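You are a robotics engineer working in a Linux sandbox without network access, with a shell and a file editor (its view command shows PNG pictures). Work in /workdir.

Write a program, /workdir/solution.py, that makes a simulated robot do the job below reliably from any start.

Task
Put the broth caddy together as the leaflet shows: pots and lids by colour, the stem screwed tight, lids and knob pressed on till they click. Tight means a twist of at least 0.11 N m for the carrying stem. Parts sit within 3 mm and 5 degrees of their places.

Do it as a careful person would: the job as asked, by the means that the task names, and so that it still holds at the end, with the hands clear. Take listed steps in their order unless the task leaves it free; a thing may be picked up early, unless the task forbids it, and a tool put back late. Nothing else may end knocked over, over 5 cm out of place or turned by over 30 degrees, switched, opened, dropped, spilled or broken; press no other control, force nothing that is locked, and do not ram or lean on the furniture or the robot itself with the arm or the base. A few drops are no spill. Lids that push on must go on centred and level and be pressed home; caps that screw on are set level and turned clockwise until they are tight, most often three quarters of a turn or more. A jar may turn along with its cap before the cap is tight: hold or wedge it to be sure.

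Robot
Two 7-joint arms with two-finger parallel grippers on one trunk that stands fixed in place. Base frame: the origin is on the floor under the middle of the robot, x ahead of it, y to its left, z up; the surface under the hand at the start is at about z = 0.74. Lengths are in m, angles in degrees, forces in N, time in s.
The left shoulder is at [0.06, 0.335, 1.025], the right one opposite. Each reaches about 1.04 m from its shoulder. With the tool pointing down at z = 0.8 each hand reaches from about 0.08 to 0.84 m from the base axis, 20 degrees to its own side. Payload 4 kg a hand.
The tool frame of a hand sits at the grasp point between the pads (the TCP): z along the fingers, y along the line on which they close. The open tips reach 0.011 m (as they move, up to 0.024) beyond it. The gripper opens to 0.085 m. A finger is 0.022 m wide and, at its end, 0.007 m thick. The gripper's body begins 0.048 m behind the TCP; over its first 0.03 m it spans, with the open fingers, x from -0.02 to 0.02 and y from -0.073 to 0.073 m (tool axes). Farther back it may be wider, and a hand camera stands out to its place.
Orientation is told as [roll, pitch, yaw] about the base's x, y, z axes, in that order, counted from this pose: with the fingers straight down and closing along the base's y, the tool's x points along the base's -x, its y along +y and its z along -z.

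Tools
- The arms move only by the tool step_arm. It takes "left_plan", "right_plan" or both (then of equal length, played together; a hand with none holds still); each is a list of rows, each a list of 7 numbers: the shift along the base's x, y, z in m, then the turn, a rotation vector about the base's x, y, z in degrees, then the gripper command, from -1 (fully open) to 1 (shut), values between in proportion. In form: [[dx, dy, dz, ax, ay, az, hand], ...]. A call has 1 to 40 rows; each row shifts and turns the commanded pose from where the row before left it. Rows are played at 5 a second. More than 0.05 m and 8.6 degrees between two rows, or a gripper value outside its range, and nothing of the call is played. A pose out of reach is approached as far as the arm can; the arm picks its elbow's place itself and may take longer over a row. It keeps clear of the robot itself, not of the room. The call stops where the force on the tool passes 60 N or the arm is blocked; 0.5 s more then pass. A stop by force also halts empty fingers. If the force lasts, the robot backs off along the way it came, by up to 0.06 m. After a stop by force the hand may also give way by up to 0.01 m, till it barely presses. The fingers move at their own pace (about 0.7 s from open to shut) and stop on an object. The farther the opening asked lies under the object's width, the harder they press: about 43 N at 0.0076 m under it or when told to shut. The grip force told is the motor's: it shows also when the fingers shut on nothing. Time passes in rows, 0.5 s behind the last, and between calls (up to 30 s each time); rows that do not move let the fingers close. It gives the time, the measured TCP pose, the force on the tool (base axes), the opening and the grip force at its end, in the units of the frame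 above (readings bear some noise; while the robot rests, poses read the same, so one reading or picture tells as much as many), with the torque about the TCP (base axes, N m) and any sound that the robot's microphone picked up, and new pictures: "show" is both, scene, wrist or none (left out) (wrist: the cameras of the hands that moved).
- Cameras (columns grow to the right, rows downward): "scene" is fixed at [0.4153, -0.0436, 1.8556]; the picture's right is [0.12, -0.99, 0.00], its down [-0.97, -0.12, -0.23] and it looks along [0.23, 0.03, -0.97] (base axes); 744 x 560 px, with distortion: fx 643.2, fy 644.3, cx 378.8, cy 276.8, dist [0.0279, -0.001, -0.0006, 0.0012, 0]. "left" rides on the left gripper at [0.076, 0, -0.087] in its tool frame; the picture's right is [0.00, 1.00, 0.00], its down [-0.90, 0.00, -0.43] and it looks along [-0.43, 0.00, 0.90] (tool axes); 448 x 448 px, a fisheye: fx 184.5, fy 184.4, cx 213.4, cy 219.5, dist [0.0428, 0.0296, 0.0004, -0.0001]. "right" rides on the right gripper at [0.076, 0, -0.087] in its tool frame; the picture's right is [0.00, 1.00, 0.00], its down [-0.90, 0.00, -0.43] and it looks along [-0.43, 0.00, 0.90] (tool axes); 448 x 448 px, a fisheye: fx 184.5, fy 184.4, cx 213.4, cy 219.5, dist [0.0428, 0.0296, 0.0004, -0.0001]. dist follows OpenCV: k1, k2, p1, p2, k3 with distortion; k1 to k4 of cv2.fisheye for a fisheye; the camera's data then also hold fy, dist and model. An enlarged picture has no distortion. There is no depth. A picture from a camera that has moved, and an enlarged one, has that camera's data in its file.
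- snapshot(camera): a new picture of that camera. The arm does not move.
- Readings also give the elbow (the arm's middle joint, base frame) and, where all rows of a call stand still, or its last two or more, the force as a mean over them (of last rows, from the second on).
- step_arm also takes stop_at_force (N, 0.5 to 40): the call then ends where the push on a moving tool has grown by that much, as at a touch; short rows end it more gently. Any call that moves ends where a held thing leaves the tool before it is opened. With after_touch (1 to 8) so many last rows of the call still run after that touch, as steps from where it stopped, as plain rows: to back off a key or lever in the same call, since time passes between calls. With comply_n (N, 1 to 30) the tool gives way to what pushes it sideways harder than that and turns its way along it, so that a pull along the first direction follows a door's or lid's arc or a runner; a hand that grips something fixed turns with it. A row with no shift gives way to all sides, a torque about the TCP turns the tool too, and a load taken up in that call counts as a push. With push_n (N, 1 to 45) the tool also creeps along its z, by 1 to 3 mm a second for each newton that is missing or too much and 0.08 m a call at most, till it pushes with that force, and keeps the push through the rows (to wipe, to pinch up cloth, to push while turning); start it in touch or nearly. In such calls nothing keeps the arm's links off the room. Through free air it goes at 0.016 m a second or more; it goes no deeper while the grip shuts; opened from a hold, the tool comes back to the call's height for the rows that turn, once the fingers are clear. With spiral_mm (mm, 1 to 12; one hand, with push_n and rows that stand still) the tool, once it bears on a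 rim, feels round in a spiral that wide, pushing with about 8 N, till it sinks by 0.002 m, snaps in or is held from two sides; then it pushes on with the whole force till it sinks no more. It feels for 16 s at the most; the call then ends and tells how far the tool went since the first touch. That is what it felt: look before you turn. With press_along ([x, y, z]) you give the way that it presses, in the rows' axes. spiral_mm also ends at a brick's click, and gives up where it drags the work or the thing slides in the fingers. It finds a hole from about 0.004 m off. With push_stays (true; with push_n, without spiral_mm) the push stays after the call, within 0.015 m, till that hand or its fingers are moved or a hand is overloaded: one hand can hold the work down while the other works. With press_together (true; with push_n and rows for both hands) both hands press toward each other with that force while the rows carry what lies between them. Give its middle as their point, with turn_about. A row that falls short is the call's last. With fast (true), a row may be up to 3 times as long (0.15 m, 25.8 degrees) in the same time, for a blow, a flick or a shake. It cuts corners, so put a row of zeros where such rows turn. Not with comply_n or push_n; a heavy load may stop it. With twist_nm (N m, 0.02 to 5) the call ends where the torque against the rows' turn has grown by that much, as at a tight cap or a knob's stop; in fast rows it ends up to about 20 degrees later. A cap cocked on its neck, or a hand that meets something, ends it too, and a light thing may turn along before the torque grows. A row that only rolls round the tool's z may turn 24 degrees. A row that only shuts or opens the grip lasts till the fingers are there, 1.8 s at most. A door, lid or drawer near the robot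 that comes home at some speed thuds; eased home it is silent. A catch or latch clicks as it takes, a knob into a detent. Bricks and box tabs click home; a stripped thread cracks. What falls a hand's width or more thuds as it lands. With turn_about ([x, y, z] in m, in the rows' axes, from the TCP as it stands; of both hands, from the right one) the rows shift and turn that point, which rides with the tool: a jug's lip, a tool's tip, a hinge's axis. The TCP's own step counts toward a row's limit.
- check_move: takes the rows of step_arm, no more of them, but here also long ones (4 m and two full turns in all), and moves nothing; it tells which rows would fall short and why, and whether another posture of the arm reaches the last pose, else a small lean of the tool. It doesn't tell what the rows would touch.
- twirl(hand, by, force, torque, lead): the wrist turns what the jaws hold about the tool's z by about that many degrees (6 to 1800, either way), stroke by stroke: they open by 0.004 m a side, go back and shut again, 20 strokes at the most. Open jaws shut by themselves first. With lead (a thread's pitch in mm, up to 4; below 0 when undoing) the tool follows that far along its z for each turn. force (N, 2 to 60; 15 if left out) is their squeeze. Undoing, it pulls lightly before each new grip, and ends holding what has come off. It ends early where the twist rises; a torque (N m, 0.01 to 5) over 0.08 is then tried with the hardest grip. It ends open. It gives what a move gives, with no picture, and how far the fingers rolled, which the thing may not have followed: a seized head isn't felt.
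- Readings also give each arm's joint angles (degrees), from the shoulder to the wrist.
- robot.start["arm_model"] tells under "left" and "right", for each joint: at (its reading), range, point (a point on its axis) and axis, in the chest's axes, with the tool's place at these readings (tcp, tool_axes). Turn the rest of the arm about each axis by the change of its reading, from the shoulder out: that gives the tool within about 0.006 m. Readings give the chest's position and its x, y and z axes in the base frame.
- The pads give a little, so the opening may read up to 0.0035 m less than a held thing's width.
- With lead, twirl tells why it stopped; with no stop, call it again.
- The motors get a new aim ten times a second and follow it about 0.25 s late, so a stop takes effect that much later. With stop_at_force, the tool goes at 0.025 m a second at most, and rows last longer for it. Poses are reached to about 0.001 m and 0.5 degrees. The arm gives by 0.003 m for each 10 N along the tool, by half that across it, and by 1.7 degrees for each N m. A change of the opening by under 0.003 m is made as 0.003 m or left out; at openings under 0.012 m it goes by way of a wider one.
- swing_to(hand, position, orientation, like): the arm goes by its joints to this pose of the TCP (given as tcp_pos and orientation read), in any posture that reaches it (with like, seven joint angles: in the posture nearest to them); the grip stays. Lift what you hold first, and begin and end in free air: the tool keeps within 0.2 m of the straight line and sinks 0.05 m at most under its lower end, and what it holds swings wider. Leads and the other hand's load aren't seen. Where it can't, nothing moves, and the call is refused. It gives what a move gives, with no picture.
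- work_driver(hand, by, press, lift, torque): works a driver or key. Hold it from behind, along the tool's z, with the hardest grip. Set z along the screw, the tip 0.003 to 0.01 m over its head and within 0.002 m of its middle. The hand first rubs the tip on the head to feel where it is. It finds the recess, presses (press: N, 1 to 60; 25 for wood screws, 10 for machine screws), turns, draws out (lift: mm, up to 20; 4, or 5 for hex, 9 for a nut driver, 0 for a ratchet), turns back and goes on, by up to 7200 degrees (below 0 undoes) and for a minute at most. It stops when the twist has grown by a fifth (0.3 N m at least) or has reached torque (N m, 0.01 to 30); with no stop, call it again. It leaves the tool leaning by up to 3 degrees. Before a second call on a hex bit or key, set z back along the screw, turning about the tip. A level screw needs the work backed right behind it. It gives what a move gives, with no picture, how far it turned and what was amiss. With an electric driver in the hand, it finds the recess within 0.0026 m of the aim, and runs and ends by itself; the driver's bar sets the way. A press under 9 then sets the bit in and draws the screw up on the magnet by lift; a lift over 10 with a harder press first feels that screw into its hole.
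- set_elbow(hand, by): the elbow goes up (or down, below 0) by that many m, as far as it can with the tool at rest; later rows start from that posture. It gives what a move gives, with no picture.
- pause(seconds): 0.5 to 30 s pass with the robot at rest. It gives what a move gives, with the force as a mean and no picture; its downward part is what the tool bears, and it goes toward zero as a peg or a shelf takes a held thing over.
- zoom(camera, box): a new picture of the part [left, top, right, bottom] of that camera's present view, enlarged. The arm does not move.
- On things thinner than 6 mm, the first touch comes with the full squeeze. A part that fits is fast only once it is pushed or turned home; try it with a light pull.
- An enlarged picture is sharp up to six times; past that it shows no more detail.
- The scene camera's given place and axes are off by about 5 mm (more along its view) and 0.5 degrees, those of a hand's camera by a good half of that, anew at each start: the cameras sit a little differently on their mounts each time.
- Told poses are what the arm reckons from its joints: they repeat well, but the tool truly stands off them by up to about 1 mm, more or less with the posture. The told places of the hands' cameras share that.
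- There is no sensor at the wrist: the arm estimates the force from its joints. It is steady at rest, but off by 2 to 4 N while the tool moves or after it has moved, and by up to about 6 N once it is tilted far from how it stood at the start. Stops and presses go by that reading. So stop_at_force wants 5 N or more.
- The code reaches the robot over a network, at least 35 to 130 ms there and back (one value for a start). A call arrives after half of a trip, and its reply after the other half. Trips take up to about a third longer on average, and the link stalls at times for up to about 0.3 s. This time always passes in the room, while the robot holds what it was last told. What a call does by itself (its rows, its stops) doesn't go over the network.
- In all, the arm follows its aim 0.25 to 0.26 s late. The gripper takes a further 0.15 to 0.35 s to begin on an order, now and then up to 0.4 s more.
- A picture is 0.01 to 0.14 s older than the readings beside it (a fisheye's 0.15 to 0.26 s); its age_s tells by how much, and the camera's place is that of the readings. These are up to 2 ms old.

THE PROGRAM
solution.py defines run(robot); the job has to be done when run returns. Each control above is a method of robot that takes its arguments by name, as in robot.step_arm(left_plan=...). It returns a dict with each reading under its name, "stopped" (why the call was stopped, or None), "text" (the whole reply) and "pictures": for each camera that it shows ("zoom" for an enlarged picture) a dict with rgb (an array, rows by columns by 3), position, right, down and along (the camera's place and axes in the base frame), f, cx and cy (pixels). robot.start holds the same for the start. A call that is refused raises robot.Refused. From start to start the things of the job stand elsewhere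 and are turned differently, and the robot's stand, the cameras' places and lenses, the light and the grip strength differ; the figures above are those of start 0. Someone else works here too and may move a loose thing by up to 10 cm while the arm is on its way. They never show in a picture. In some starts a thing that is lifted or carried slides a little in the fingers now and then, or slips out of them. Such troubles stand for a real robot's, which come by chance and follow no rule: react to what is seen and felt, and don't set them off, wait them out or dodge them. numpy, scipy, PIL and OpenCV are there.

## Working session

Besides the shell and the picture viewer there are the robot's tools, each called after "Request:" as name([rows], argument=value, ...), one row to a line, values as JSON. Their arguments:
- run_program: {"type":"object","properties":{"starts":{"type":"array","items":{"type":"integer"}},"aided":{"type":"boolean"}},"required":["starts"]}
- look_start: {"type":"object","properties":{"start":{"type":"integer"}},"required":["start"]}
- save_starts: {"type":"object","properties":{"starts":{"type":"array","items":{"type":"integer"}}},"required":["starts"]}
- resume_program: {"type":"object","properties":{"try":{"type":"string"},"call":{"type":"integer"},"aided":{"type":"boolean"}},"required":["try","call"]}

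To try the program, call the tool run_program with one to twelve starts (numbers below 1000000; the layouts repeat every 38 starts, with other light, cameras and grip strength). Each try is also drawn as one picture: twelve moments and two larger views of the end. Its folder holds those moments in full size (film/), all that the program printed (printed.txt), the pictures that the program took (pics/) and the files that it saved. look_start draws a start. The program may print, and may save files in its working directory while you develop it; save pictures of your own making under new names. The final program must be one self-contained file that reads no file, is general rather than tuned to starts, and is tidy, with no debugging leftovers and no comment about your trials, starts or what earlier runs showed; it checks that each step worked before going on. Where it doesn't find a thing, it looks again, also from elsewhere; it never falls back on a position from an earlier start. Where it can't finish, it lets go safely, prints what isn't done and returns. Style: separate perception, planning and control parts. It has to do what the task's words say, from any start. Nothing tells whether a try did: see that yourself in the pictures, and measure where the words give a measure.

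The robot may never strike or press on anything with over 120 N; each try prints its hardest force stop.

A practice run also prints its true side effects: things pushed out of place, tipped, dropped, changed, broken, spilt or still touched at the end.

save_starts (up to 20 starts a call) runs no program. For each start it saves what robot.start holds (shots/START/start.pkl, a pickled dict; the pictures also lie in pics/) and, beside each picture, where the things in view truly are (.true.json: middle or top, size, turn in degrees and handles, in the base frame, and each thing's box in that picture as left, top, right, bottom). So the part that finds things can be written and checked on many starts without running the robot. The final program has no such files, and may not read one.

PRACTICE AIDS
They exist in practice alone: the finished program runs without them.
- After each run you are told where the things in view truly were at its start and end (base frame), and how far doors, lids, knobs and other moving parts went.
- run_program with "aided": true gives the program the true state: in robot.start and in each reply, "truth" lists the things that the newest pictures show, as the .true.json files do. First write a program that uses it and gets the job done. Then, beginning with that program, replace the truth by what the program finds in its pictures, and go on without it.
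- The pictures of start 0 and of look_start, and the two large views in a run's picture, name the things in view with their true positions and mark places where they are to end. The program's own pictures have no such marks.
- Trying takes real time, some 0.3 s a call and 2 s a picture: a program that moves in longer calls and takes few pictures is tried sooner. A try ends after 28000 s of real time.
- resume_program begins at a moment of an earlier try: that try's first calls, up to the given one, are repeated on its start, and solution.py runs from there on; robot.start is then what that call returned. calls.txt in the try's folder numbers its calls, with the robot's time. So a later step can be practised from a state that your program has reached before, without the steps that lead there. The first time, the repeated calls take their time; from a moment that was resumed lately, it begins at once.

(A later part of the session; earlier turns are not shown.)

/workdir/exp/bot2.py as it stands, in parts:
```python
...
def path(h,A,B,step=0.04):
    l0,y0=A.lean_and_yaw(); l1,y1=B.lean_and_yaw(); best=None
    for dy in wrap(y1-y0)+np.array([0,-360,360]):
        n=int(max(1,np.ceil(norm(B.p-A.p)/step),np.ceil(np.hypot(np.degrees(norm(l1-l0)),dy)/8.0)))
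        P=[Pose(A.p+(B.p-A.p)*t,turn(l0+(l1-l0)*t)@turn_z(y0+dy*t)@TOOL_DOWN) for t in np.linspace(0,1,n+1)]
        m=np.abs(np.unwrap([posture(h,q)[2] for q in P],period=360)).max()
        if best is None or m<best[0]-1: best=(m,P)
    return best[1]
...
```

Request:
run_program(starts=[159,160,161,176,177,178,179,180,181,182,183,184])

```text
start 159: the program ran to its end; ended at 619 s after 333 calls; force stops 0; side effects: none; picture: runs/025_start159/film.png
truly, at the start (base frame, m): broth caddy middle [0.59, -0.01, 0.759], turned -90.0 degrees; red broth pot middle [0.615, 0.196, 0.777], turned 75.0 degrees; yellow broth pot middle [0.511, 0.346, 0.777], turned 74.0 degrees; green broth pot middle [0.723, 0.354, 0.777], turned 145.0 degrees; blue broth pot middle [0.6, 0.361, 0.777], turned 121.0 degrees; white broth pot middle [0.503, 0.177, 0.777], turned 53.0 degrees; carrying stem middle [0.715, 0.174, 0.76], turned 35.0 degrees; carrying knob middle [0.73, -0.245, 0.76], turned -36.0 degrees; red pot lid middle [0.556, -0.409, 0.76], turned 167.0 degrees; yellow pot lid middle [0.715, -0.163, 0.76], turned -141.0 degrees; green pot lid middle [0.61, -0.222, 0.76], turned -90.0 degrees; blue pot lid middle [0.592, -0.307, 0.76], turned -72.0 degrees; white pot lid middle [0.526, -0.176, 0.76], turned 160.0 degrees; lid board middle [0.63, -0.282, 0.744], turned -90.0 degrees; pot board middle [0.613, 0.259, 0.744], turned -93.0 degrees
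truly, at the end (base frame, m): broth caddy middle [0.588, -0.011, 0.759], turned -93.0 degrees; red broth pot middle [0.532, -0.047, 0.773], turned 51.0 degrees; yellow broth pot middle [0.605, -0.076, 0.773], turned -18.0 degrees; green broth pot middle [0.655, -0.015, 0.773], turned 81.0 degrees; blue broth pot middle [0.612, 0.051, 0.773], turned -141.0 degrees; white broth pot middle [0.537, 0.032, 0.773], turned 70.0 degrees; carrying stem middle [0.588, -0.011, 0.811], turned -113.0 degrees; carrying knob middle [0.588, -0.011, 0.858], turned -31.0 degrees; red pot lid middle [0.532, -0.047, 0.808], turned 157.0 degrees; yellow pot lid middle [0.605, -0.076, 0.808], turned -124.0 degrees; green pot lid middle [0.655, -0.015, 0.808], turned -105.0 degrees; white pot lid middle [0.537, 0.032, 0.808], turned 157.0 degrees; lid board middle [0.63, -0.282, 0.744], turned -90.0 degrees; pot board middle [0.613, 0.259, 0.744], turned -93.0 degrees; broth cube pack middle [0.51, 0.71, 0.749], turned -6.0 degrees; brown mailer right inner wall middle [0.357, 0.766, 0.741], turned to 0.0 degrees (shut 90.0, open 0.0)
truly, parts that move: brown mailer right inner wall turns from 90 (shut) to 0 (open) degrees: 0 at the start, 0 to 0 on the way, 0 at the end
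The caddy is put together.

start 160: the program ran to its end; ended at 640 s after 334 calls; force stops 0; side effects: none; picture: runs/025_start160/film.png
truly, at the start (base frame, m): broth caddy middle [0.59, -0.06, 0.759], turned -90.0 degrees; red broth pot middle [0.61, 0.152, 0.777], turned -90.0 degrees; yellow broth pot middle [0.535, 0.239, 0.777], turned -91.0 degrees; green broth pot middle [0.74, 0.231, 0.777], turned 127.0 degrees; blue broth pot middle [0.616, 0.306, 0.777], turned 106.0 degrees; white broth pot middle [0.453, 0.17, 0.774], turned 126.0 degrees; carrying stem middle [0.716, 0.165, 0.76], turned 173.0 degrees; carrying knob middle [0.715, -0.417, 0.76], turned -10.0 degrees; red pot lid middle [0.52, -0.435, 0.76], turned 92.0 degrees; yellow pot lid middle [0.719, -0.272, 0.76], turned 63.0 degrees; green pot lid middle [0.624, -0.223, 0.76], turned -95.0 degrees; blue pot lid middle [0.624, -0.452, 0.76], turned 34.0 degrees; white pot lid middle [0.52, -0.211, 0.76], turned -128.0 degrees; lid board middle [0.622, -0.335, 0.744], turned -91.0 degrees; pot board middle [0.63, 0.212, 0.744], turned -90.0 degrees
truly, at the end (base frame, m): broth caddy middle [0.595, -0.06, 0.759], turned -89.0 degrees; red broth pot middle [0.542, -0.1, 0.773], turned 72.0 degrees; yellow broth pot middle [0.616, -0.123, 0.773], turned -20.0 degrees; green broth pot middle [0.663, -0.059, 0.773], turned 95.0 degrees; blue broth pot middle [0.616, 0.004, 0.773], turned -104.0 degrees; white broth pot middle [0.54, -0.021, 0.773], turned 16.0 degrees; carrying stem middle [0.595, -0.06, 0.811], turned -106.0 degrees; carrying knob middle [0.595, -0.06, 0.858], turned -10.0 degrees; red pot lid middle [0.542, -0.1, 0.808], turned 73.0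 degrees; yellow pot lid middle [0.616, -0.123, 0.808], turned 95.0 degrees; green pot lid middle [0.663, -0.059, 0.808], turned -109.0 degrees; blue pot lid middle [0.616, 0.004, 0.808], turned 59.0 degrees; white pot lid middle [0.54, -0.021, 0.808], turned 162.0 degrees; lid board middle [0.622, -0.335, 0.744], turned -91.0 degrees; broth cube pack middle [0.51, 0.66, 0.749], turned -6.0 degrees; pot board middle [0.63, 0.212, 0.744], turned -90.0 degrees
truly, parts that move: brown mailer right inner wall turns from 90 (shut) to 0 (open) degrees: 0 at the start, 0 to 0 on the way, 0 at the end
The caddy is put together.

start 161: the program ran to its end; ended at 619 s after 334 calls; force stops 0; side effects: none; picture: runs/025_start161/film.png
truly, at the start (base frame, m): broth caddy middle [0.64, -0.11, 0.759], turned -90.0 degrees; red broth pot middle [0.66, 0.102, 0.777], turned -90.0 degrees; yellow broth pot middle [0.55, 0.314, 0.774], turned -129.0 degrees; green broth pot middle [0.742, 0.245, 0.777], turned 48.0 degrees; blue broth pot middle [0.652, 0.315, 0.773], turned -148.0 degrees; white broth pot middle [0.526, 0.155, 0.777], turned 51.0 degrees; carrying stem middle [0.801, 0.089, 0.76], turned 102.0 degrees; carrying knob middle [0.768, -0.48, 0.76], turned 152.0 degrees; red pot lid middle [0.593, -0.393, 0.76], turned 93.0 degrees; yellow pot lid middle [0.739, -0.266, 0.76], turned -60.0 degrees; green pot lid middle [0.66, -0.322, 0.76], turned -90.0 degrees; blue pot lid middle [0.609, -0.494, 0.76], turned -13.0 degrees; white pot lid middle [0.532, -0.288, 0.76], turned 139.0 degrees; lid board middle [0.68, -0.382, 0.744], turned -90.0 degrees; pot board middle [0.68, 0.162, 0.744], turned -90.0 degrees
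truly, at the end (base frame, m): broth caddy middle [0.644, -0.111, 0.759], turned -93.0 degrees; red broth pot middle [0.589, -0.147, 0.773], turned 10.0 degrees; yellow broth pot middle [0.662, -0.175, 0.773], turned 74.0 degrees; green broth pot middle [0.711, -0.115, 0.773], turned 113.0 degrees; blue broth pot middle [0.669, -0.048, 0.773], turned 150.0 degrees; white broth pot middle [0.593, -0.068, 0.773], turned 64.0 degrees; carrying stem middle [0.644, -0.111, 0.811], turned -123.0 degrees; carrying knob middle [0.644, -0.111, 0.858], turned 147.0 degrees; red pot lid middle [0.589, -0.147, 0.808], turned 70.0 degrees; yellow pot lid middle [0.662, -0.175, 0.808], turned -35.0 degrees; green pot lid middle [0.711, -0.115, 0.808], turned -98.0 degrees; blue pot lid middle [0.669, -0.048, 0.808], turned 23.0 degrees; white pot lid middle [0.593, -0.068, 0.808], turned 61.0 degrees; broth cube pack middle [0.56, 0.61, 0.749], turned -6.0 degrees; lid board middle [0.68, -0.382, 0.744], turned -90.0 degrees; brown mailer right inner wall middle [0.407, 0.666, 0.741], turned to 0.0 degrees (shut 90.0, open 0.0)
truly, parts that move: brown mailer right inner wall turns from 90 (shut) to 0 (open) degrees: 0 at the start, 0 to 0 on the way, 0 at the end; brown mailer right outer wall turns from 90 (shut) to 0 (open) degrees: -0 at the start, -0 to -0 on the way, -0 at the end
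The caddy is put together.

start 176: the program ran to its end; ended at 661 s after 341 calls; force stops 0; side effects: none; picture: runs/025_start176/film.png
truly, at the start (base frame, m): broth caddy middle [0.634, -0.114, 0.759], turned -90.0 degrees; red broth pot middle [0.663, 0.06, 0.777], turned 73.0 degrees; yellow broth pot middle [0.533, 0.279, 0.777], turned -40.0 degrees; green broth pot middle [0.726, 0.272, 0.777], turned 152.0 degrees; blue broth pot middle [0.648, 0.177, 0.777], turned 78.0 degrees; white broth pot middle [0.534, 0.052, 0.777], turned -87.0 degrees; carrying stem middle [0.757, 0.045, 0.76], turned 39.0 degrees; carrying knob middle [0.742, -0.509, 0.76], turned -142.0 degrees; red pot lid middle [0.535, -0.362, 0.76], turned -117.0 degrees; yellow pot lid middle [0.773, -0.304, 0.76], turned -161.0 degrees; green pot lid middle [0.66, -0.322, 0.76], turned -90.0 degrees; blue pot lid middle [0.66, -0.442, 0.76], turned -90.0 degrees; white pot lid middle [0.582, -0.265, 0.76], turned 96.0 degrees; pot board middle [0.67, 0.156, 0.744], turned -87.0 degrees; lid board middle [0.68, -0.382, 0.744], turned -90.0 degrees
truly, at the end (base frame, m): broth caddy middle [0.637, -0.116, 0.759], turned -93.0 degrees; red broth pot middle [0.58, -0.152, 0.773], turned -169.0 degrees; yellow broth pot middle [0.654, -0.181, 0.773], turned -47.0 degrees; green broth pot middle [0.704, -0.119, 0.773], turned 100.0 degrees; blue broth pot middle [0.66, -0.053, 0.773], turned 174.0 degrees; white broth pot middle [0.584, -0.074, 0.773], turned -71.0 degrees; carrying stem middle [0.637, -0.116, 0.811], turned -126.0 degrees; carrying knob middle [0.637, -0.116, 0.858], turned -156.0 degrees; red pot lid middle [0.58, -0.152, 0.808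], turned -125.0 degrees; yellow pot lid middle [0.654, -0.181, 0.808], turned -140.0 degrees; green pot lid middle [0.704, -0.119, 0.808], turned -102.0 degrees; blue pot lid middle [0.66, -0.053, 0.808], turned -61.0 degrees; white pot lid middle [0.584, -0.074, 0.808], turned 18.0 degrees; broth cube pack middle [0.56, 0.61, 0.749], turned -6.0 degrees; lid board middle [0.68, -0.382, 0.744], turned -90.0 degrees; brown mailer right inner wall middle [0.407, 0.666, 0.741], turned to 0.0 degrees (shut 90.0, open 0.0)
truly, parts that move: brown mailer right inner wall turns from 90 (shut) to 0 (open) degrees: 0 at the start, 0 to 0 on the way, 0 at the end; brown mailer right wall top turns from 90 (shut) to 0 (open) degrees: 0 at the start, 0 to 0 on the way, 0 at the end
The caddy is put together.

start 177: the program ran to its end; ended at 656 s after 333 calls; force stops 0; side effects: none; picture: runs/025_start177/film.png
truly, at the start (base frame, m): broth caddy middle [0.59, -0.11, 0.759], turned -90.0 degrees; red broth pot middle [0.624, 0.061, 0.777], turned 174.0 degrees; yellow broth pot middle [0.518, 0.257, 0.777], turned -91.0 degrees; green broth pot middle [0.722, 0.187, 0.777], turned 115.0 degrees; blue broth pot middle [0.611, 0.28, 0.777], turned -141.0 degrees; white broth pot middle [0.493, 0.101, 0.777], turned 127.0 degrees; carrying stem middle [0.718, 0.033, 0.76], turned -143.0 degrees; carrying knob middle [0.739, -0.406, 0.76], turned -106.0 degrees; red pot lid middle [0.502, -0.378, 0.76], turned -125.0 degrees; yellow pot lid middle [0.7, -0.322, 0.76], turned -90.0 degrees; green pot lid middle [0.615, -0.307, 0.76], turned -156.0 degrees; blue pot lid middle [0.655, -0.452, 0.76], turned 163.0 degrees; white pot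 lid middle [0.517, -0.273, 0.76], turned 128.0 degrees; lid board middle [0.63, -0.382, 0.744], turned -90.0 degrees; pot board middle [0.63, 0.162, 0.744], turned -90.0 degrees
truly, at the end (base frame, m): broth caddy middle [0.59, -0.113, 0.759], turned -93.0 degrees; red broth pot middle [0.534, -0.15, 0.773], turned 113.0 degrees; yellow broth pot middle [0.607, -0.178, 0.773], turned -64.0 degrees; green broth pot middle [0.657, -0.116, 0.773], turned 51.0 degrees; blue broth pot middle [0.613, -0.05, 0.773], turned -35.0 degrees; white broth pot middle [0.538, -0.071, 0.773], turned 141.0 degrees; carrying stem middle [0.59, -0.113, 0.811], turned -23.0 degrees; carrying knob middle [0.59, -0.113, 0.858], turned -109.0 degrees; red pot lid middle [0.534, -0.15, 0.808], turned -108.0 degrees; yellow pot lid middle [0.607, -0.178, 0.808], turned -54.0 degrees; green pot lid middle [0.657, -0.116, 0.808], turned 149.0 degrees; blue pot lid middle [0.613, -0.05, 0.808], turned -169.0 degrees; white pot lid middle [0.538, -0.071, 0.808], turned 50.0 degrees; broth cube pack middle [0.51, 0.61, 0.749], turned -6.0 degrees; lid board middle [0.63, -0.382, 0.744], turned -90.0 degrees; brown mailer right inner wall middle [0.357, 0.666, 0.741], turned to 0.0 degrees (shut 90.0, open 0.0)
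truly, parts that move: brown mailer right inner wall turns from 90 (shut) to 0 (open) degrees: 0 at the start, 0 to 0 on the way, 0 at the end
green lid: the fingers did not close on it as planned
green lid: it is no longer where it was
The caddy is put together.

start 178: the program ran to its end; ended at 601 s after 314 calls; force stops 0; side effects: none; picture: runs/025_start178/film.png
truly, at the start (base frame, m): broth caddy middle [0.617, -0.01, 0.759], turned -92.0 degrees; red broth pot middle [0.625, 0.143, 0.777], turned -100.0 degrees; yellow broth pot middle [0.454, 0.318, 0.774], turned 77.0 degrees; green broth pot middle [0.695, 0.409, 0.775], turned -64.0 degrees; blue broth pot middle [0.623, 0.232, 0.777], turned 26.0 degrees; white broth pot middle [0.486, 0.168, 0.777], turned -23.0 degrees; carrying stem middle [0.715, 0.211, 0.76], turned 179.0 degrees; carrying knob middle [0.714, -0.315, 0.76], turned -132.0 degrees; red pot lid middle [0.488, -0.349, 0.76], turned 82.0 degrees; yellow pot lid middle [0.725, -0.215, 0.76], turned 113.0 degrees; green pot lid middle [0.61, -0.222, 0.76], turned -90.0 degrees; blue pot lid middle [0.633, -0.352, 0.76], turned 59.0 degrees; white pot lid middle [0.522, -0.239, 0.76], turned 9.0 degrees; lid board middle [0.63, -0.282, 0.744], turned -90.0 degrees; pot board middle [0.63, 0.262, 0.744], turned -90.0 degrees
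truly, at the end (base frame, m): broth caddy middle [0.619, -0.012, 0.759], turned -94.0 degrees; red broth pot middle [0.562, -0.048, 0.773], turned 46.0 degrees; yellow broth pot middle [0.635, -0.077, 0.773], turned -40.0 degrees; green broth pot middle [0.686, -0.017, 0.773], turned -127.0 degrees; blue broth pot middle [0.644, 0.05, 0.773], turned 130.0 degrees; white broth pot middle [0.568, 0.031, 0.773], turned -8.0 degrees; carrying stem middle [0.619, -0.012, 0.811], turned -32.0 degrees; carrying knob middle [0.619, -0.012, 0.858], turned -95.0 degrees; red pot lid middle [0.562, -0.048, 0.808], turned 30.0 degrees; yellow pot lid middle [0.635, -0.077, 0.808], turned 118.0 degrees; green pot lid middle [0.686, -0.017, 0.808], turned -102.0 degrees; blue pot lid middle [0.644, 0.05, 0.808], turned 91.0 degrees; white pot lid middle [0.568, 0.031, 0.808], turned -65.0 degrees; lid board middle [0.63, -0.282, 0.744], turned -90.0 degrees; pot board middle [0.63, 0.262, 0.744], turned -90.0 degrees; broth cube pack middle [0.51, 0.71, 0.749], turned -6.0 degrees
The caddy is put together.

start 179: the program ran to its end; ended at 692 s after 371 calls; force stops 0; side effects: none; picture: runs/025_start179/film.png
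truly, at the start (base frame, m): broth caddy middle [0.564, -0.063, 0.759], turned 3.0 degrees; red broth pot middle [0.649, 0.092, 0.777], turned -100.0 degrees; yellow broth pot middle [0.515, 0.227, 0.777], turned 72.0 degrees; green broth pot middle [0.672, 0.294, 0.777], turned -12.0 degrees; blue broth pot middle [0.591, 0.276, 0.777], turned 100.0 degrees; white broth pot middle [0.467, 0.155, 0.777], turned 0.0 degrees; carrying stem middle [0.718, 0.088, 0.76], turned -172.0 degrees; carrying knob middle [0.806, -0.362, 0.759], turned -88.0 degrees; red pot lid middle [0.526, -0.428, 0.76], turned -135.0 degrees; yellow pot lid middle [0.745, -0.199, 0.76], turned -10.0 degrees; green pot lid middle [0.653, -0.228, 0.76], turned 80.0 degrees; blue pot lid middle [0.614, -0.391, 0.76], turned 33.0 degrees; white pot lid middle [0.485, -0.291, 0.76], turned -103.0 degrees; lid board middle [0.621, -0.325, 0.744], turned -89.0 degrees; pot board middle [0.62, 0.209, 0.744], turned -92.0 degrees
truly, at the end (base frame, m): broth caddy middle [0.563, -0.06, 0.759], turned -2.0 degrees; red broth pot middle [0.601, -0.115, 0.773], turned -132.0 degrees; yellow broth pot middle [0.627, -0.042, 0.773], turned 174.0 degrees; green broth pot middle [0.565, 0.006, 0.773], turned -86.0 degrees; blue broth pot middle [0.5, -0.038, 0.773], turned 150.0 degrees; white broth pot middle [0.522, -0.113, 0.773], turned -14.0 degrees; carrying stem middle [0.563, -0.06, 0.811], turned -123.0 degrees; carrying knob middle [0.563, -0.06, 0.858], turned 49.0 degrees; red pot lid middle [0.601, -0.115, 0.808], turned -177.0 degrees; yellow pot lid middle [0.627, -0.042, 0.808], turned -19.0 degrees; green pot lid middle [0.565, 0.006, 0.808], turned 97.0 degrees; blue pot lid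 middle [0.5, -0.038, 0.808], turned -21.0 degrees; white pot lid middle [0.522, -0.113, 0.808], turned -81.0 degrees; lid board middle [0.621, -0.325, 0.744], turned -89.0 degrees; pot board middle [0.62, 0.209, 0.744], turned -92.0 degrees
truly, parts that move: brown mailer right inner wall turns from 90 (shut) to 0 (open) degrees: 0 at the start, 0 to 0 on the way, 0 at the end
The caddy is put together.

start 180: the program ran to its end; ended at 658 s after 341 calls; force stops 0; side effects: none; picture: runs/025_start180/film.png
truly, at the start (base frame, m): broth caddy middle [0.56, -0.071, 0.759], turned -92.0 degrees; red broth pot middle [0.61, 0.152, 0.777], turned -90.0 degrees; yellow broth pot middle [0.473, 0.312, 0.777], turned -50.0 degrees; green broth pot middle [0.728, 0.322, 0.777], turned 174.0 degrees; blue broth pot middle [0.561, 0.326, 0.777], turned 1.0 degrees; white broth pot middle [0.458, 0.123, 0.774], turned -20.0 degrees; carrying stem middle [0.699, 0.091, 0.76], turned -152.0 degrees; carrying knob middle [0.779, -0.315, 0.76], turned -49.0 degrees; red pot lid middle [0.537, -0.471, 0.759], turned -128.0 degrees; yellow pot lid middle [0.7, -0.272, 0.76], turned -90.0 degrees; green pot lid middle [0.61, -0.261, 0.76], turned 159.0 degrees; blue pot lid middle [0.666, -0.462, 0.76], turned -40.0 degrees; white pot lid middle [0.488, -0.282, 0.76], turned 124.0 degrees; pot board middle [0.63, 0.212, 0.744], turned -90.0 degrees; lid board middle [0.63, -0.332, 0.744], turned -90.0 degrees
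truly, at the end (base frame, m): broth caddy middle [0.558, -0.073, 0.759], turned -96.0 degrees; red broth pot middle [0.5, -0.107, 0.773], turned 56.0 degrees; yellow broth pot middle [0.571, -0.139, 0.773], turned 53.0 degrees; green broth pot middle [0.624, -0.08, 0.773], turned 101.0 degrees; blue broth pot middle [0.584, -0.012, 0.773], turned 140.0 degrees; white broth pot middle [0.508, -0.029, 0.773], turned -132.0 degrees; carrying stem middle [0.558, -0.073, 0.811], turned -144.0 degrees; carrying knob middle [0.558, -0.073, 0.858], turned -52.0 degrees; red pot lid middle [0.5, -0.107, 0.808], turned -120.0 degrees; yellow pot lid middle [0.571, -0.139, 0.808], turned -65.0 degrees; green pot lid middle [0.624, -0.08, 0.808], turned 150.0 degrees; blue pot lid middle [0.584, -0.012, 0.808], turned 6.0 degrees; white pot lid middle [0.508, -0.029, 0.808], turned 51.0 degrees; lid board middle [0.63, -0.332, 0.744], turned -90.0 degrees; broth cube pack middle [0.51, 0.66, 0.749], turned -6.0 degrees; pot board middle [0.63, 0.212, 0.744], turned -90.0 degrees
truly, parts that move: brown mailer right inner wall turns from 90 (shut) to 0 (open) degrees: 0 at the start, 0 to 0 on the way, 0 at the end
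The caddy is put together.

start 181: the program ran to its end; ended at 685 s after 356 calls; force stops 0; side effects: none; picture: runs/025_start181/film.png
truly, at the start (base frame, m): broth caddy middle [0.641, -0.116, 0.759], turned -87.0 degrees; red broth pot middle [0.66, 0.102, 0.777], turned -90.0 degrees; yellow broth pot middle [0.566, 0.255, 0.777], turned 10.0 degrees; green broth pot middle [0.754, 0.285, 0.777], turned 30.0 degrees; blue broth pot middle [0.699, 0.189, 0.777], turned 31.0 degrees; white broth pot middle [0.585, 0.065, 0.777], turned 115.0 degrees; carrying stem middle [0.734, 0.071, 0.76], turned -10.0 degrees; carrying knob middle [0.784, -0.434, 0.76], turned -25.0 degrees; red pot lid middle [0.588, -0.418, 0.76], turned -111.0 degrees; yellow pot lid middle [0.764, -0.298, 0.76], turned -60.0 degrees; green pot lid middle [0.66, -0.322, 0.76], turned -90.0 degrees; blue pot lid middle [0.701, -0.409, 0.76], turned 35.0 degrees; white pot lid middle [0.57, -0.322, 0.76], turned -90.0 degrees; lid board middle [0.68, -0.382, 0.744], turned -90.0 degrees; pot board middle [0.68, 0.162, 0.744], turned -90.0 degrees
truly, at the end (base frame, m): broth caddy middle [0.646, -0.12, 0.759], turned -89.0 degrees; red broth pot middle [0.592, -0.161, 0.773], turned 11.0 degrees; yellow broth pot middle [0.667, -0.183, 0.773], turned 18.0 degrees; green broth pot middle [0.713, -0.118, 0.773], turned -30.0 degrees; blue broth pot middle [0.665, -0.055, 0.773], turned 141.0 degrees; white broth pot middle [0.59, -0.083, 0.773], turned 146.0 degrees; carrying stem middle [0.646, -0.12, 0.811], turned -152.0 degrees; carrying knob middle [0.646, -0.12, 0.858], turned -26.0 degrees; red pot lid middle [0.592, -0.161, 0.808], turned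 -145.0 degrees; yellow pot lid middle [0.667, -0.183, 0.808], turned -29.0 degrees; green pot lid middle [0.713, -0.118, 0.808], turned -99.0 degrees; blue pot lid middle [0.665, -0.055, 0.808], turned 55.0 degrees; white pot lid middle [0.59, -0.083, 0.808], turned -164.0 degrees; broth cube pack middle [0.56, 0.61, 0.749], turned -6.0 degrees; lid board middle [0.68, -0.382, 0.744], turned -90.0 degrees; brown mailer right inner wall middle [0.407, 0.666, 0.741], turned to 0.0 degrees (shut 90.0, open 0.0)
truly, parts that move: brown mailer right inner wall turns from 90 (shut) to 0 (open) degrees: 0 at the start, 0 to 0 on the way, 0 at the end
yellow pot: the fingers did not close on it as planned
yellow pot: it is no longer where it was
The caddy is put together.

start 182: the program ran to its end; ended at 661 s after 337 calls; force stops 0; side effects: none; picture: runs/025_start182/film.png
truly, at the start (base frame, m): broth caddy middle [0.642, 0.033, 0.759], turned -92.0 degrees; red broth pot middle [0.66, 0.252, 0.777], turned -90.0 degrees; yellow broth pot middle [0.559, 0.463, 0.774], turned 7.0 degrees; green broth pot middle [0.779, 0.328, 0.777], turned 94.0 degrees; blue broth pot middle [0.678, 0.462, 0.774], turned 168.0 degrees; white broth pot middle [0.506, 0.239, 0.774], turned 178.0 degrees; carrying stem middle [0.781, 0.267, 0.76], turned 112.0 degrees; carrying knob middle [0.775, -0.266, 0.76], turned -170.0 degrees; red pot lid middle [0.532, -0.363, 0.76], turned -3.0 degrees; yellow pot lid middle [0.767, -0.166, 0.76], turned 30.0 degrees; green pot lid middle [0.66, -0.172, 0.76], turned -90.0 degrees; blue pot lid middle [0.662, -0.343, 0.76], turned -107.0 degrees; white pot lid middle [0.537, -0.184, 0.76], turned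 34.0 degrees; lid board middle [0.68, -0.232, 0.744], turned -90.0 degrees; pot board middle [0.68, 0.312, 0.744], turned -90.0 degrees
truly, at the end (base frame, m): broth caddy middle [0.648, 0.037, 0.759], turned -93.0 degrees; red broth pot middle [0.591, 0.001, 0.773], turned 23.0 degrees; yellow broth pot middle [0.664, -0.028, 0.773], turned -45.0 degrees; green broth pot middle [0.714, 0.033, 0.773], turned 38.0 degrees; blue broth pot middle [0.671, 0.099, 0.773], turned -91.0 degrees; white broth pot middle [0.596, 0.079, 0.773], turned 56.0 degrees; carrying stem middle [0.648, 0.037, 0.811], turned 8.0 degrees; carrying knob middle [0.648, 0.037, 0.858], turned -172.0 degrees; red pot lid middle [0.591, 0.001, 0.808], turned -29.0 degrees; yellow pot lid middle [0.664, -0.028, 0.808], turned 74.0 degrees; green pot lid middle [0.714, 0.033, 0.808], turned -99.0 degrees; blue pot lid middle [0.671, 0.099, 0.808], turned -81.0 degrees; white pot lid middle [0.596, 0.079, 0.808], turned -44.0 degrees; pot board middle [0.68, 0.312, 0.744], turned -90.0 degrees; lid board middle [0.68, -0.232, 0.744], turned -90.0 degrees; green sauce pot middle [0.51, -0.75, 0.764], turned -90.0 degrees
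truly, parts that move: brown mailer right inner wall turns from 90 (shut) to 0 (open) degrees: 0 at the start, 0 to 0 on the way, 0 at the end
The caddy is put together.

start 183: the program ran to its end; ended at 645 s after 338 calls; force stops 0; side effects: none; picture: runs/025_start183/film.png
truly, at the start (base frame, m): broth caddy middle [0.649, -0.013, 0.759], turned -5.0 degrees; red broth pot middle [0.657, 0.146, 0.777], turned 28.0 degrees; yellow broth pot middle [0.452, 0.319, 0.774], turned -179.0 degrees; green broth pot middle [0.696, 0.391, 0.777], turned -44.0 degrees; blue broth pot middle [0.577, 0.341, 0.777], turned -46.0 degrees; white broth pot middle [0.509, 0.238, 0.777], turned -120.0 degrees; carrying stem middle [0.726, 0.185, 0.76], turned 120.0 degrees; carrying knob middle [0.727, -0.435, 0.756], turned -22.0 degrees; red pot lid middle [0.483, -0.425, 0.758], turned 79.0 degrees; yellow pot lid middle [0.693, -0.198, 0.76], turned 52.0 degrees; green pot lid middle [0.61, -0.222, 0.76], turned -90.0 degrees; blue pot lid middle [0.536, -0.314, 0.76], turned 110.0 degrees; white pot lid middle [0.502, -0.205, 0.76], turned 74.0 degrees; pot board middle [0.63, 0.262, 0.744], turned -90.0 degrees; lid board middle [0.63, -0.282, 0.744], turned -90.0 degrees
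truly, at the end (base frame, m): broth caddy middle [0.649, -0.012, 0.759], turned -7.0 degrees; red broth pot middle [0.682, -0.07, 0.773], turned -30.0 degrees; yellow broth pot middle [0.715, 0.001, 0.773], turned -2.0 degrees; green broth pot middle [0.658, 0.055, 0.773], turned 57.0 degrees; blue broth pot middle [0.589, 0.017, 0.773], turned -5.0 degrees; white broth pot middle [0.603, -0.06, 0.773], turned -149.0 degrees; carrying stem middle [0.649, -0.012, 0.811], turned -12.0 degrees; carrying knob middle [0.649, -0.012, 0.858], turned -80.0 degrees; red pot lid middle [0.682, -0.07, 0.808], turned 40.0 degrees; yellow pot lid middle [0.715, 0.001, 0.808], turned 18.0 degrees; green pot lid middle [0.658, 0.055, 0.808], turned -99.0 degrees; blue pot lid middle [0.589, 0.017, 0.808], turned 91.0 degrees; lid board middle [0.63, -0.282, 0.744], turned -90.0 degrees; pot board middle [0.63, 0.262, 0.744], turned -90.0 degrees; broth cube pack middle [0.51, 0.71, 0.749], turned -6.0 degrees; brown mailer right inner wall middle [0.358, 0.766, 0.741], turned to 0.0 degrees (shut 90.0, open 0.0)
truly, parts that move: brown mailer right inner wall turns from 90 (shut) to 0 (open) degrees: 0 at the start, 0 to 0 on the way, 0 at the end
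The caddy is put together.

start 184: the program ran to its end; ended at 611 s after 321 calls; force stops 0; side effects: none; picture: runs/025_start184/film.png
truly, at the start (base frame, m): broth caddy middle [0.568, -0.054, 0.759], turned -84.0 degrees; red broth pot middle [0.61, 0.152, 0.777], turned -90.0 degrees; yellow broth pot middle [0.454, 0.304, 0.774], turned -171.0 degrees; green broth pot middle [0.635, 0.369, 0.773], turned -40.0 degrees; blue broth pot middle [0.559, 0.359, 0.775], turned -177.0 degrees; white broth pot middle [0.484, 0.125, 0.777], turned 148.0 degrees; carrying stem middle [0.7, 0.152, 0.792], turned -90.0 degrees; carrying knob middle [0.787, -0.436, 0.76], turned -10.0 degrees; red pot lid middle [0.538, -0.481, 0.756], turned -13.0 degrees; yellow pot lid middle [0.739, -0.26, 0.76], turned -86.0 degrees; green pot lid middle [0.61, -0.272, 0.76], turned -90.0 degrees; blue pot lid middle [0.651, -0.441, 0.76], turned -28.0 degrees; white pot lid middle [0.528, -0.307, 0.76], turned -55.0 degrees; lid board middle [0.63, -0.332, 0.744], turned -90.0 degrees; pot board middle [0.63, 0.212, 0.744], turned -90.0 degrees
truly, at the end (base frame, m): broth caddy middle [0.567, -0.055, 0.759], turned -86.0 degrees; red broth pot middle [0.516, -0.099, 0.773], turned -114.0 degrees; yellow broth pot middle [0.593, -0.118, 0.773], turned 87.0 degrees; green broth pot middle [0.634, -0.051, 0.773], turned -108.0 degrees; blue broth pot middle [0.582, 0.009, 0.773], turned -103.0 degrees; white broth pot middle [0.509, -0.02, 0.773], turned 171.0 degrees; carrying stem middle [0.567, -0.055, 0.811], turned -125.0 degrees; carrying knob middle [0.567, -0.055, 0.858], turned 35.0 degrees; red pot lid middle [0.516, -0.099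, 0.808], turned -23.0 degrees; yellow pot lid middle [0.593, -0.118, 0.808], turned -57.0 degrees; green pot lid middle [0.634, -0.051, 0.808], turned -107.0 degrees; blue pot lid middle [0.582, 0.009, 0.808], turned 11.0 degrees; white pot lid middle [0.509, -0.02, 0.808], turned -127.0 degrees; lid board middle [0.63, -0.332, 0.744], turned -90.0 degrees; broth cube pack middle [0.51, 0.66, 0.749], turned -6.0 degrees; pot board middle [0.63, 0.212, 0.744], turned -90.0 degrees
truly, parts that move: brown mailer right inner wall turns from 90 (shut) to 0 (open) degrees: 0 at the start, 0 to 0 on the way, 0 at the end
The caddy is put together.
```

```bash
cd /workdir && python - <<'E'
import cv2,glob,numpy as np,os
rows=[]
for s,k in ((159,'blue'),(183,'white')):
    fs=sorted(glob.glob(f'runs/025_start{s}/pics/*.png'))
    # pictures of the lid phase: 5 per lid, then 6 for the knob
    idx=-6-5*(5-('white','blue').index(k))+4
    pick=[fs[idx],fs[-5],fs[-4],fs[-1]]
    ims=[]
    for f in pick:
        im=cv2.resize(cv2.imread(f),(448,448)); cv2.putText(im,f'{s} '+os.path.basename(f),(3,15),0,.5,(0,255,255),1); ims.append(im)
    rows.append(np.hstack(ims))
cv2.imwrite('/tmp/a.png',np.vstack(rows))
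E
cmp solution.py runs/025_start184/solution.py && cmp solution.py runs/023_start133/solution.py && echo same; grep -n -i -E "truth|start [0-9]|open\(|pickle|debug|TODO|imwrite" solution.py; awk 'length>100' solution.py | wc -l; python -m pyflakes solution.py 2>/dev/null
```

```text
same
0
```

View /tmp/a.png

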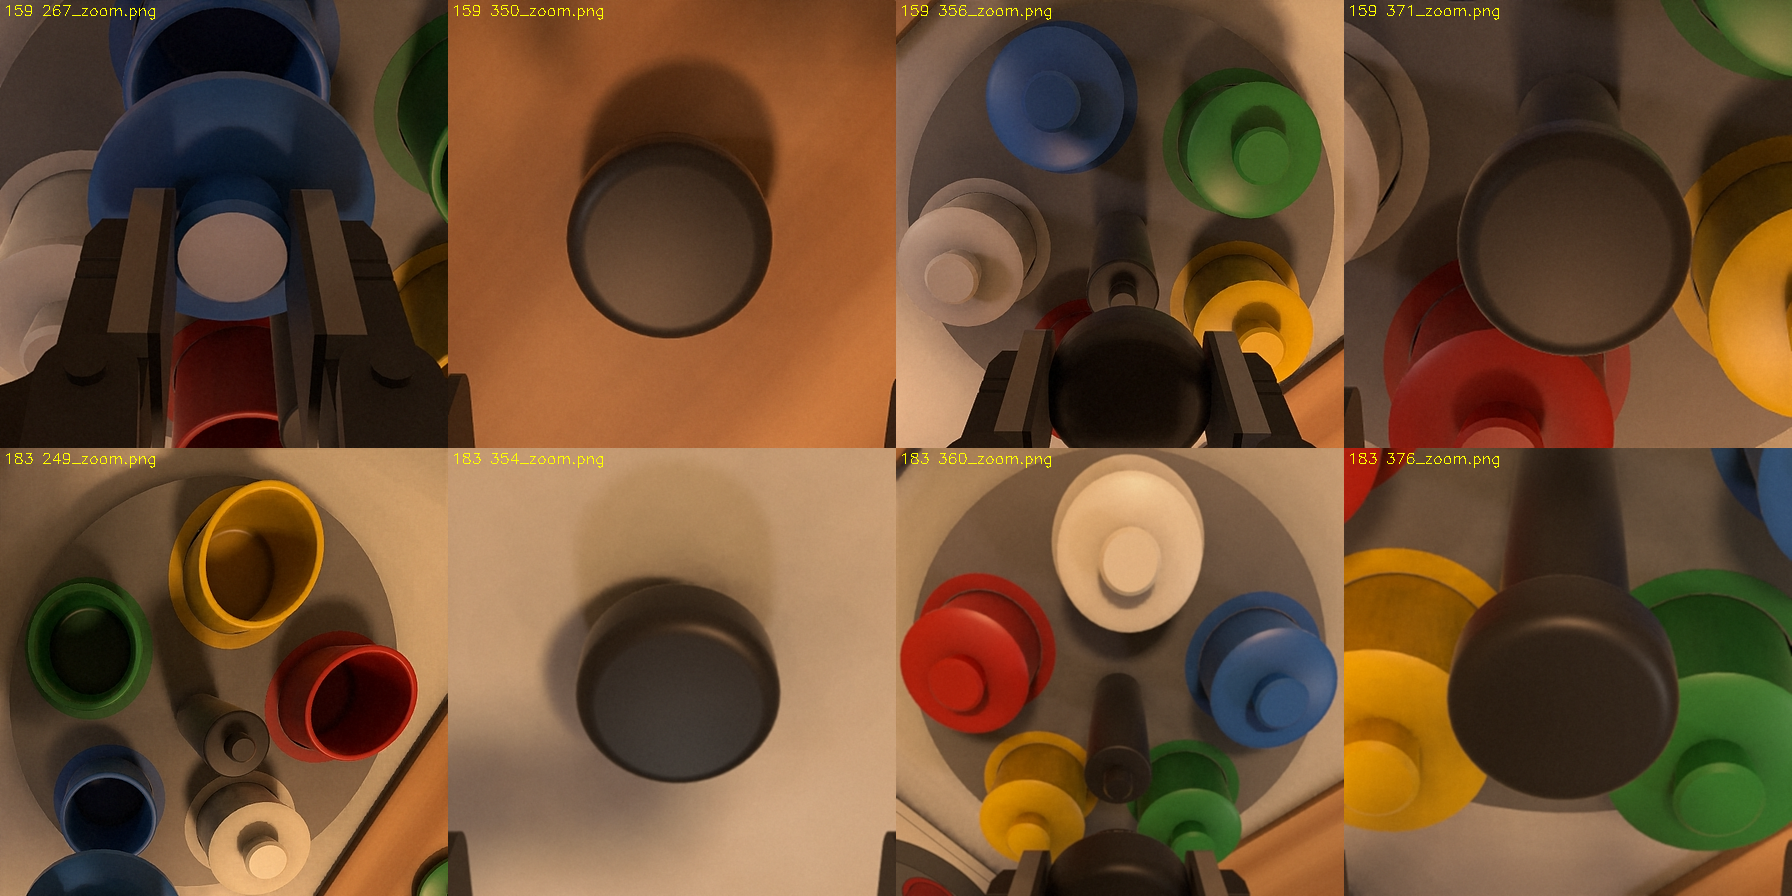

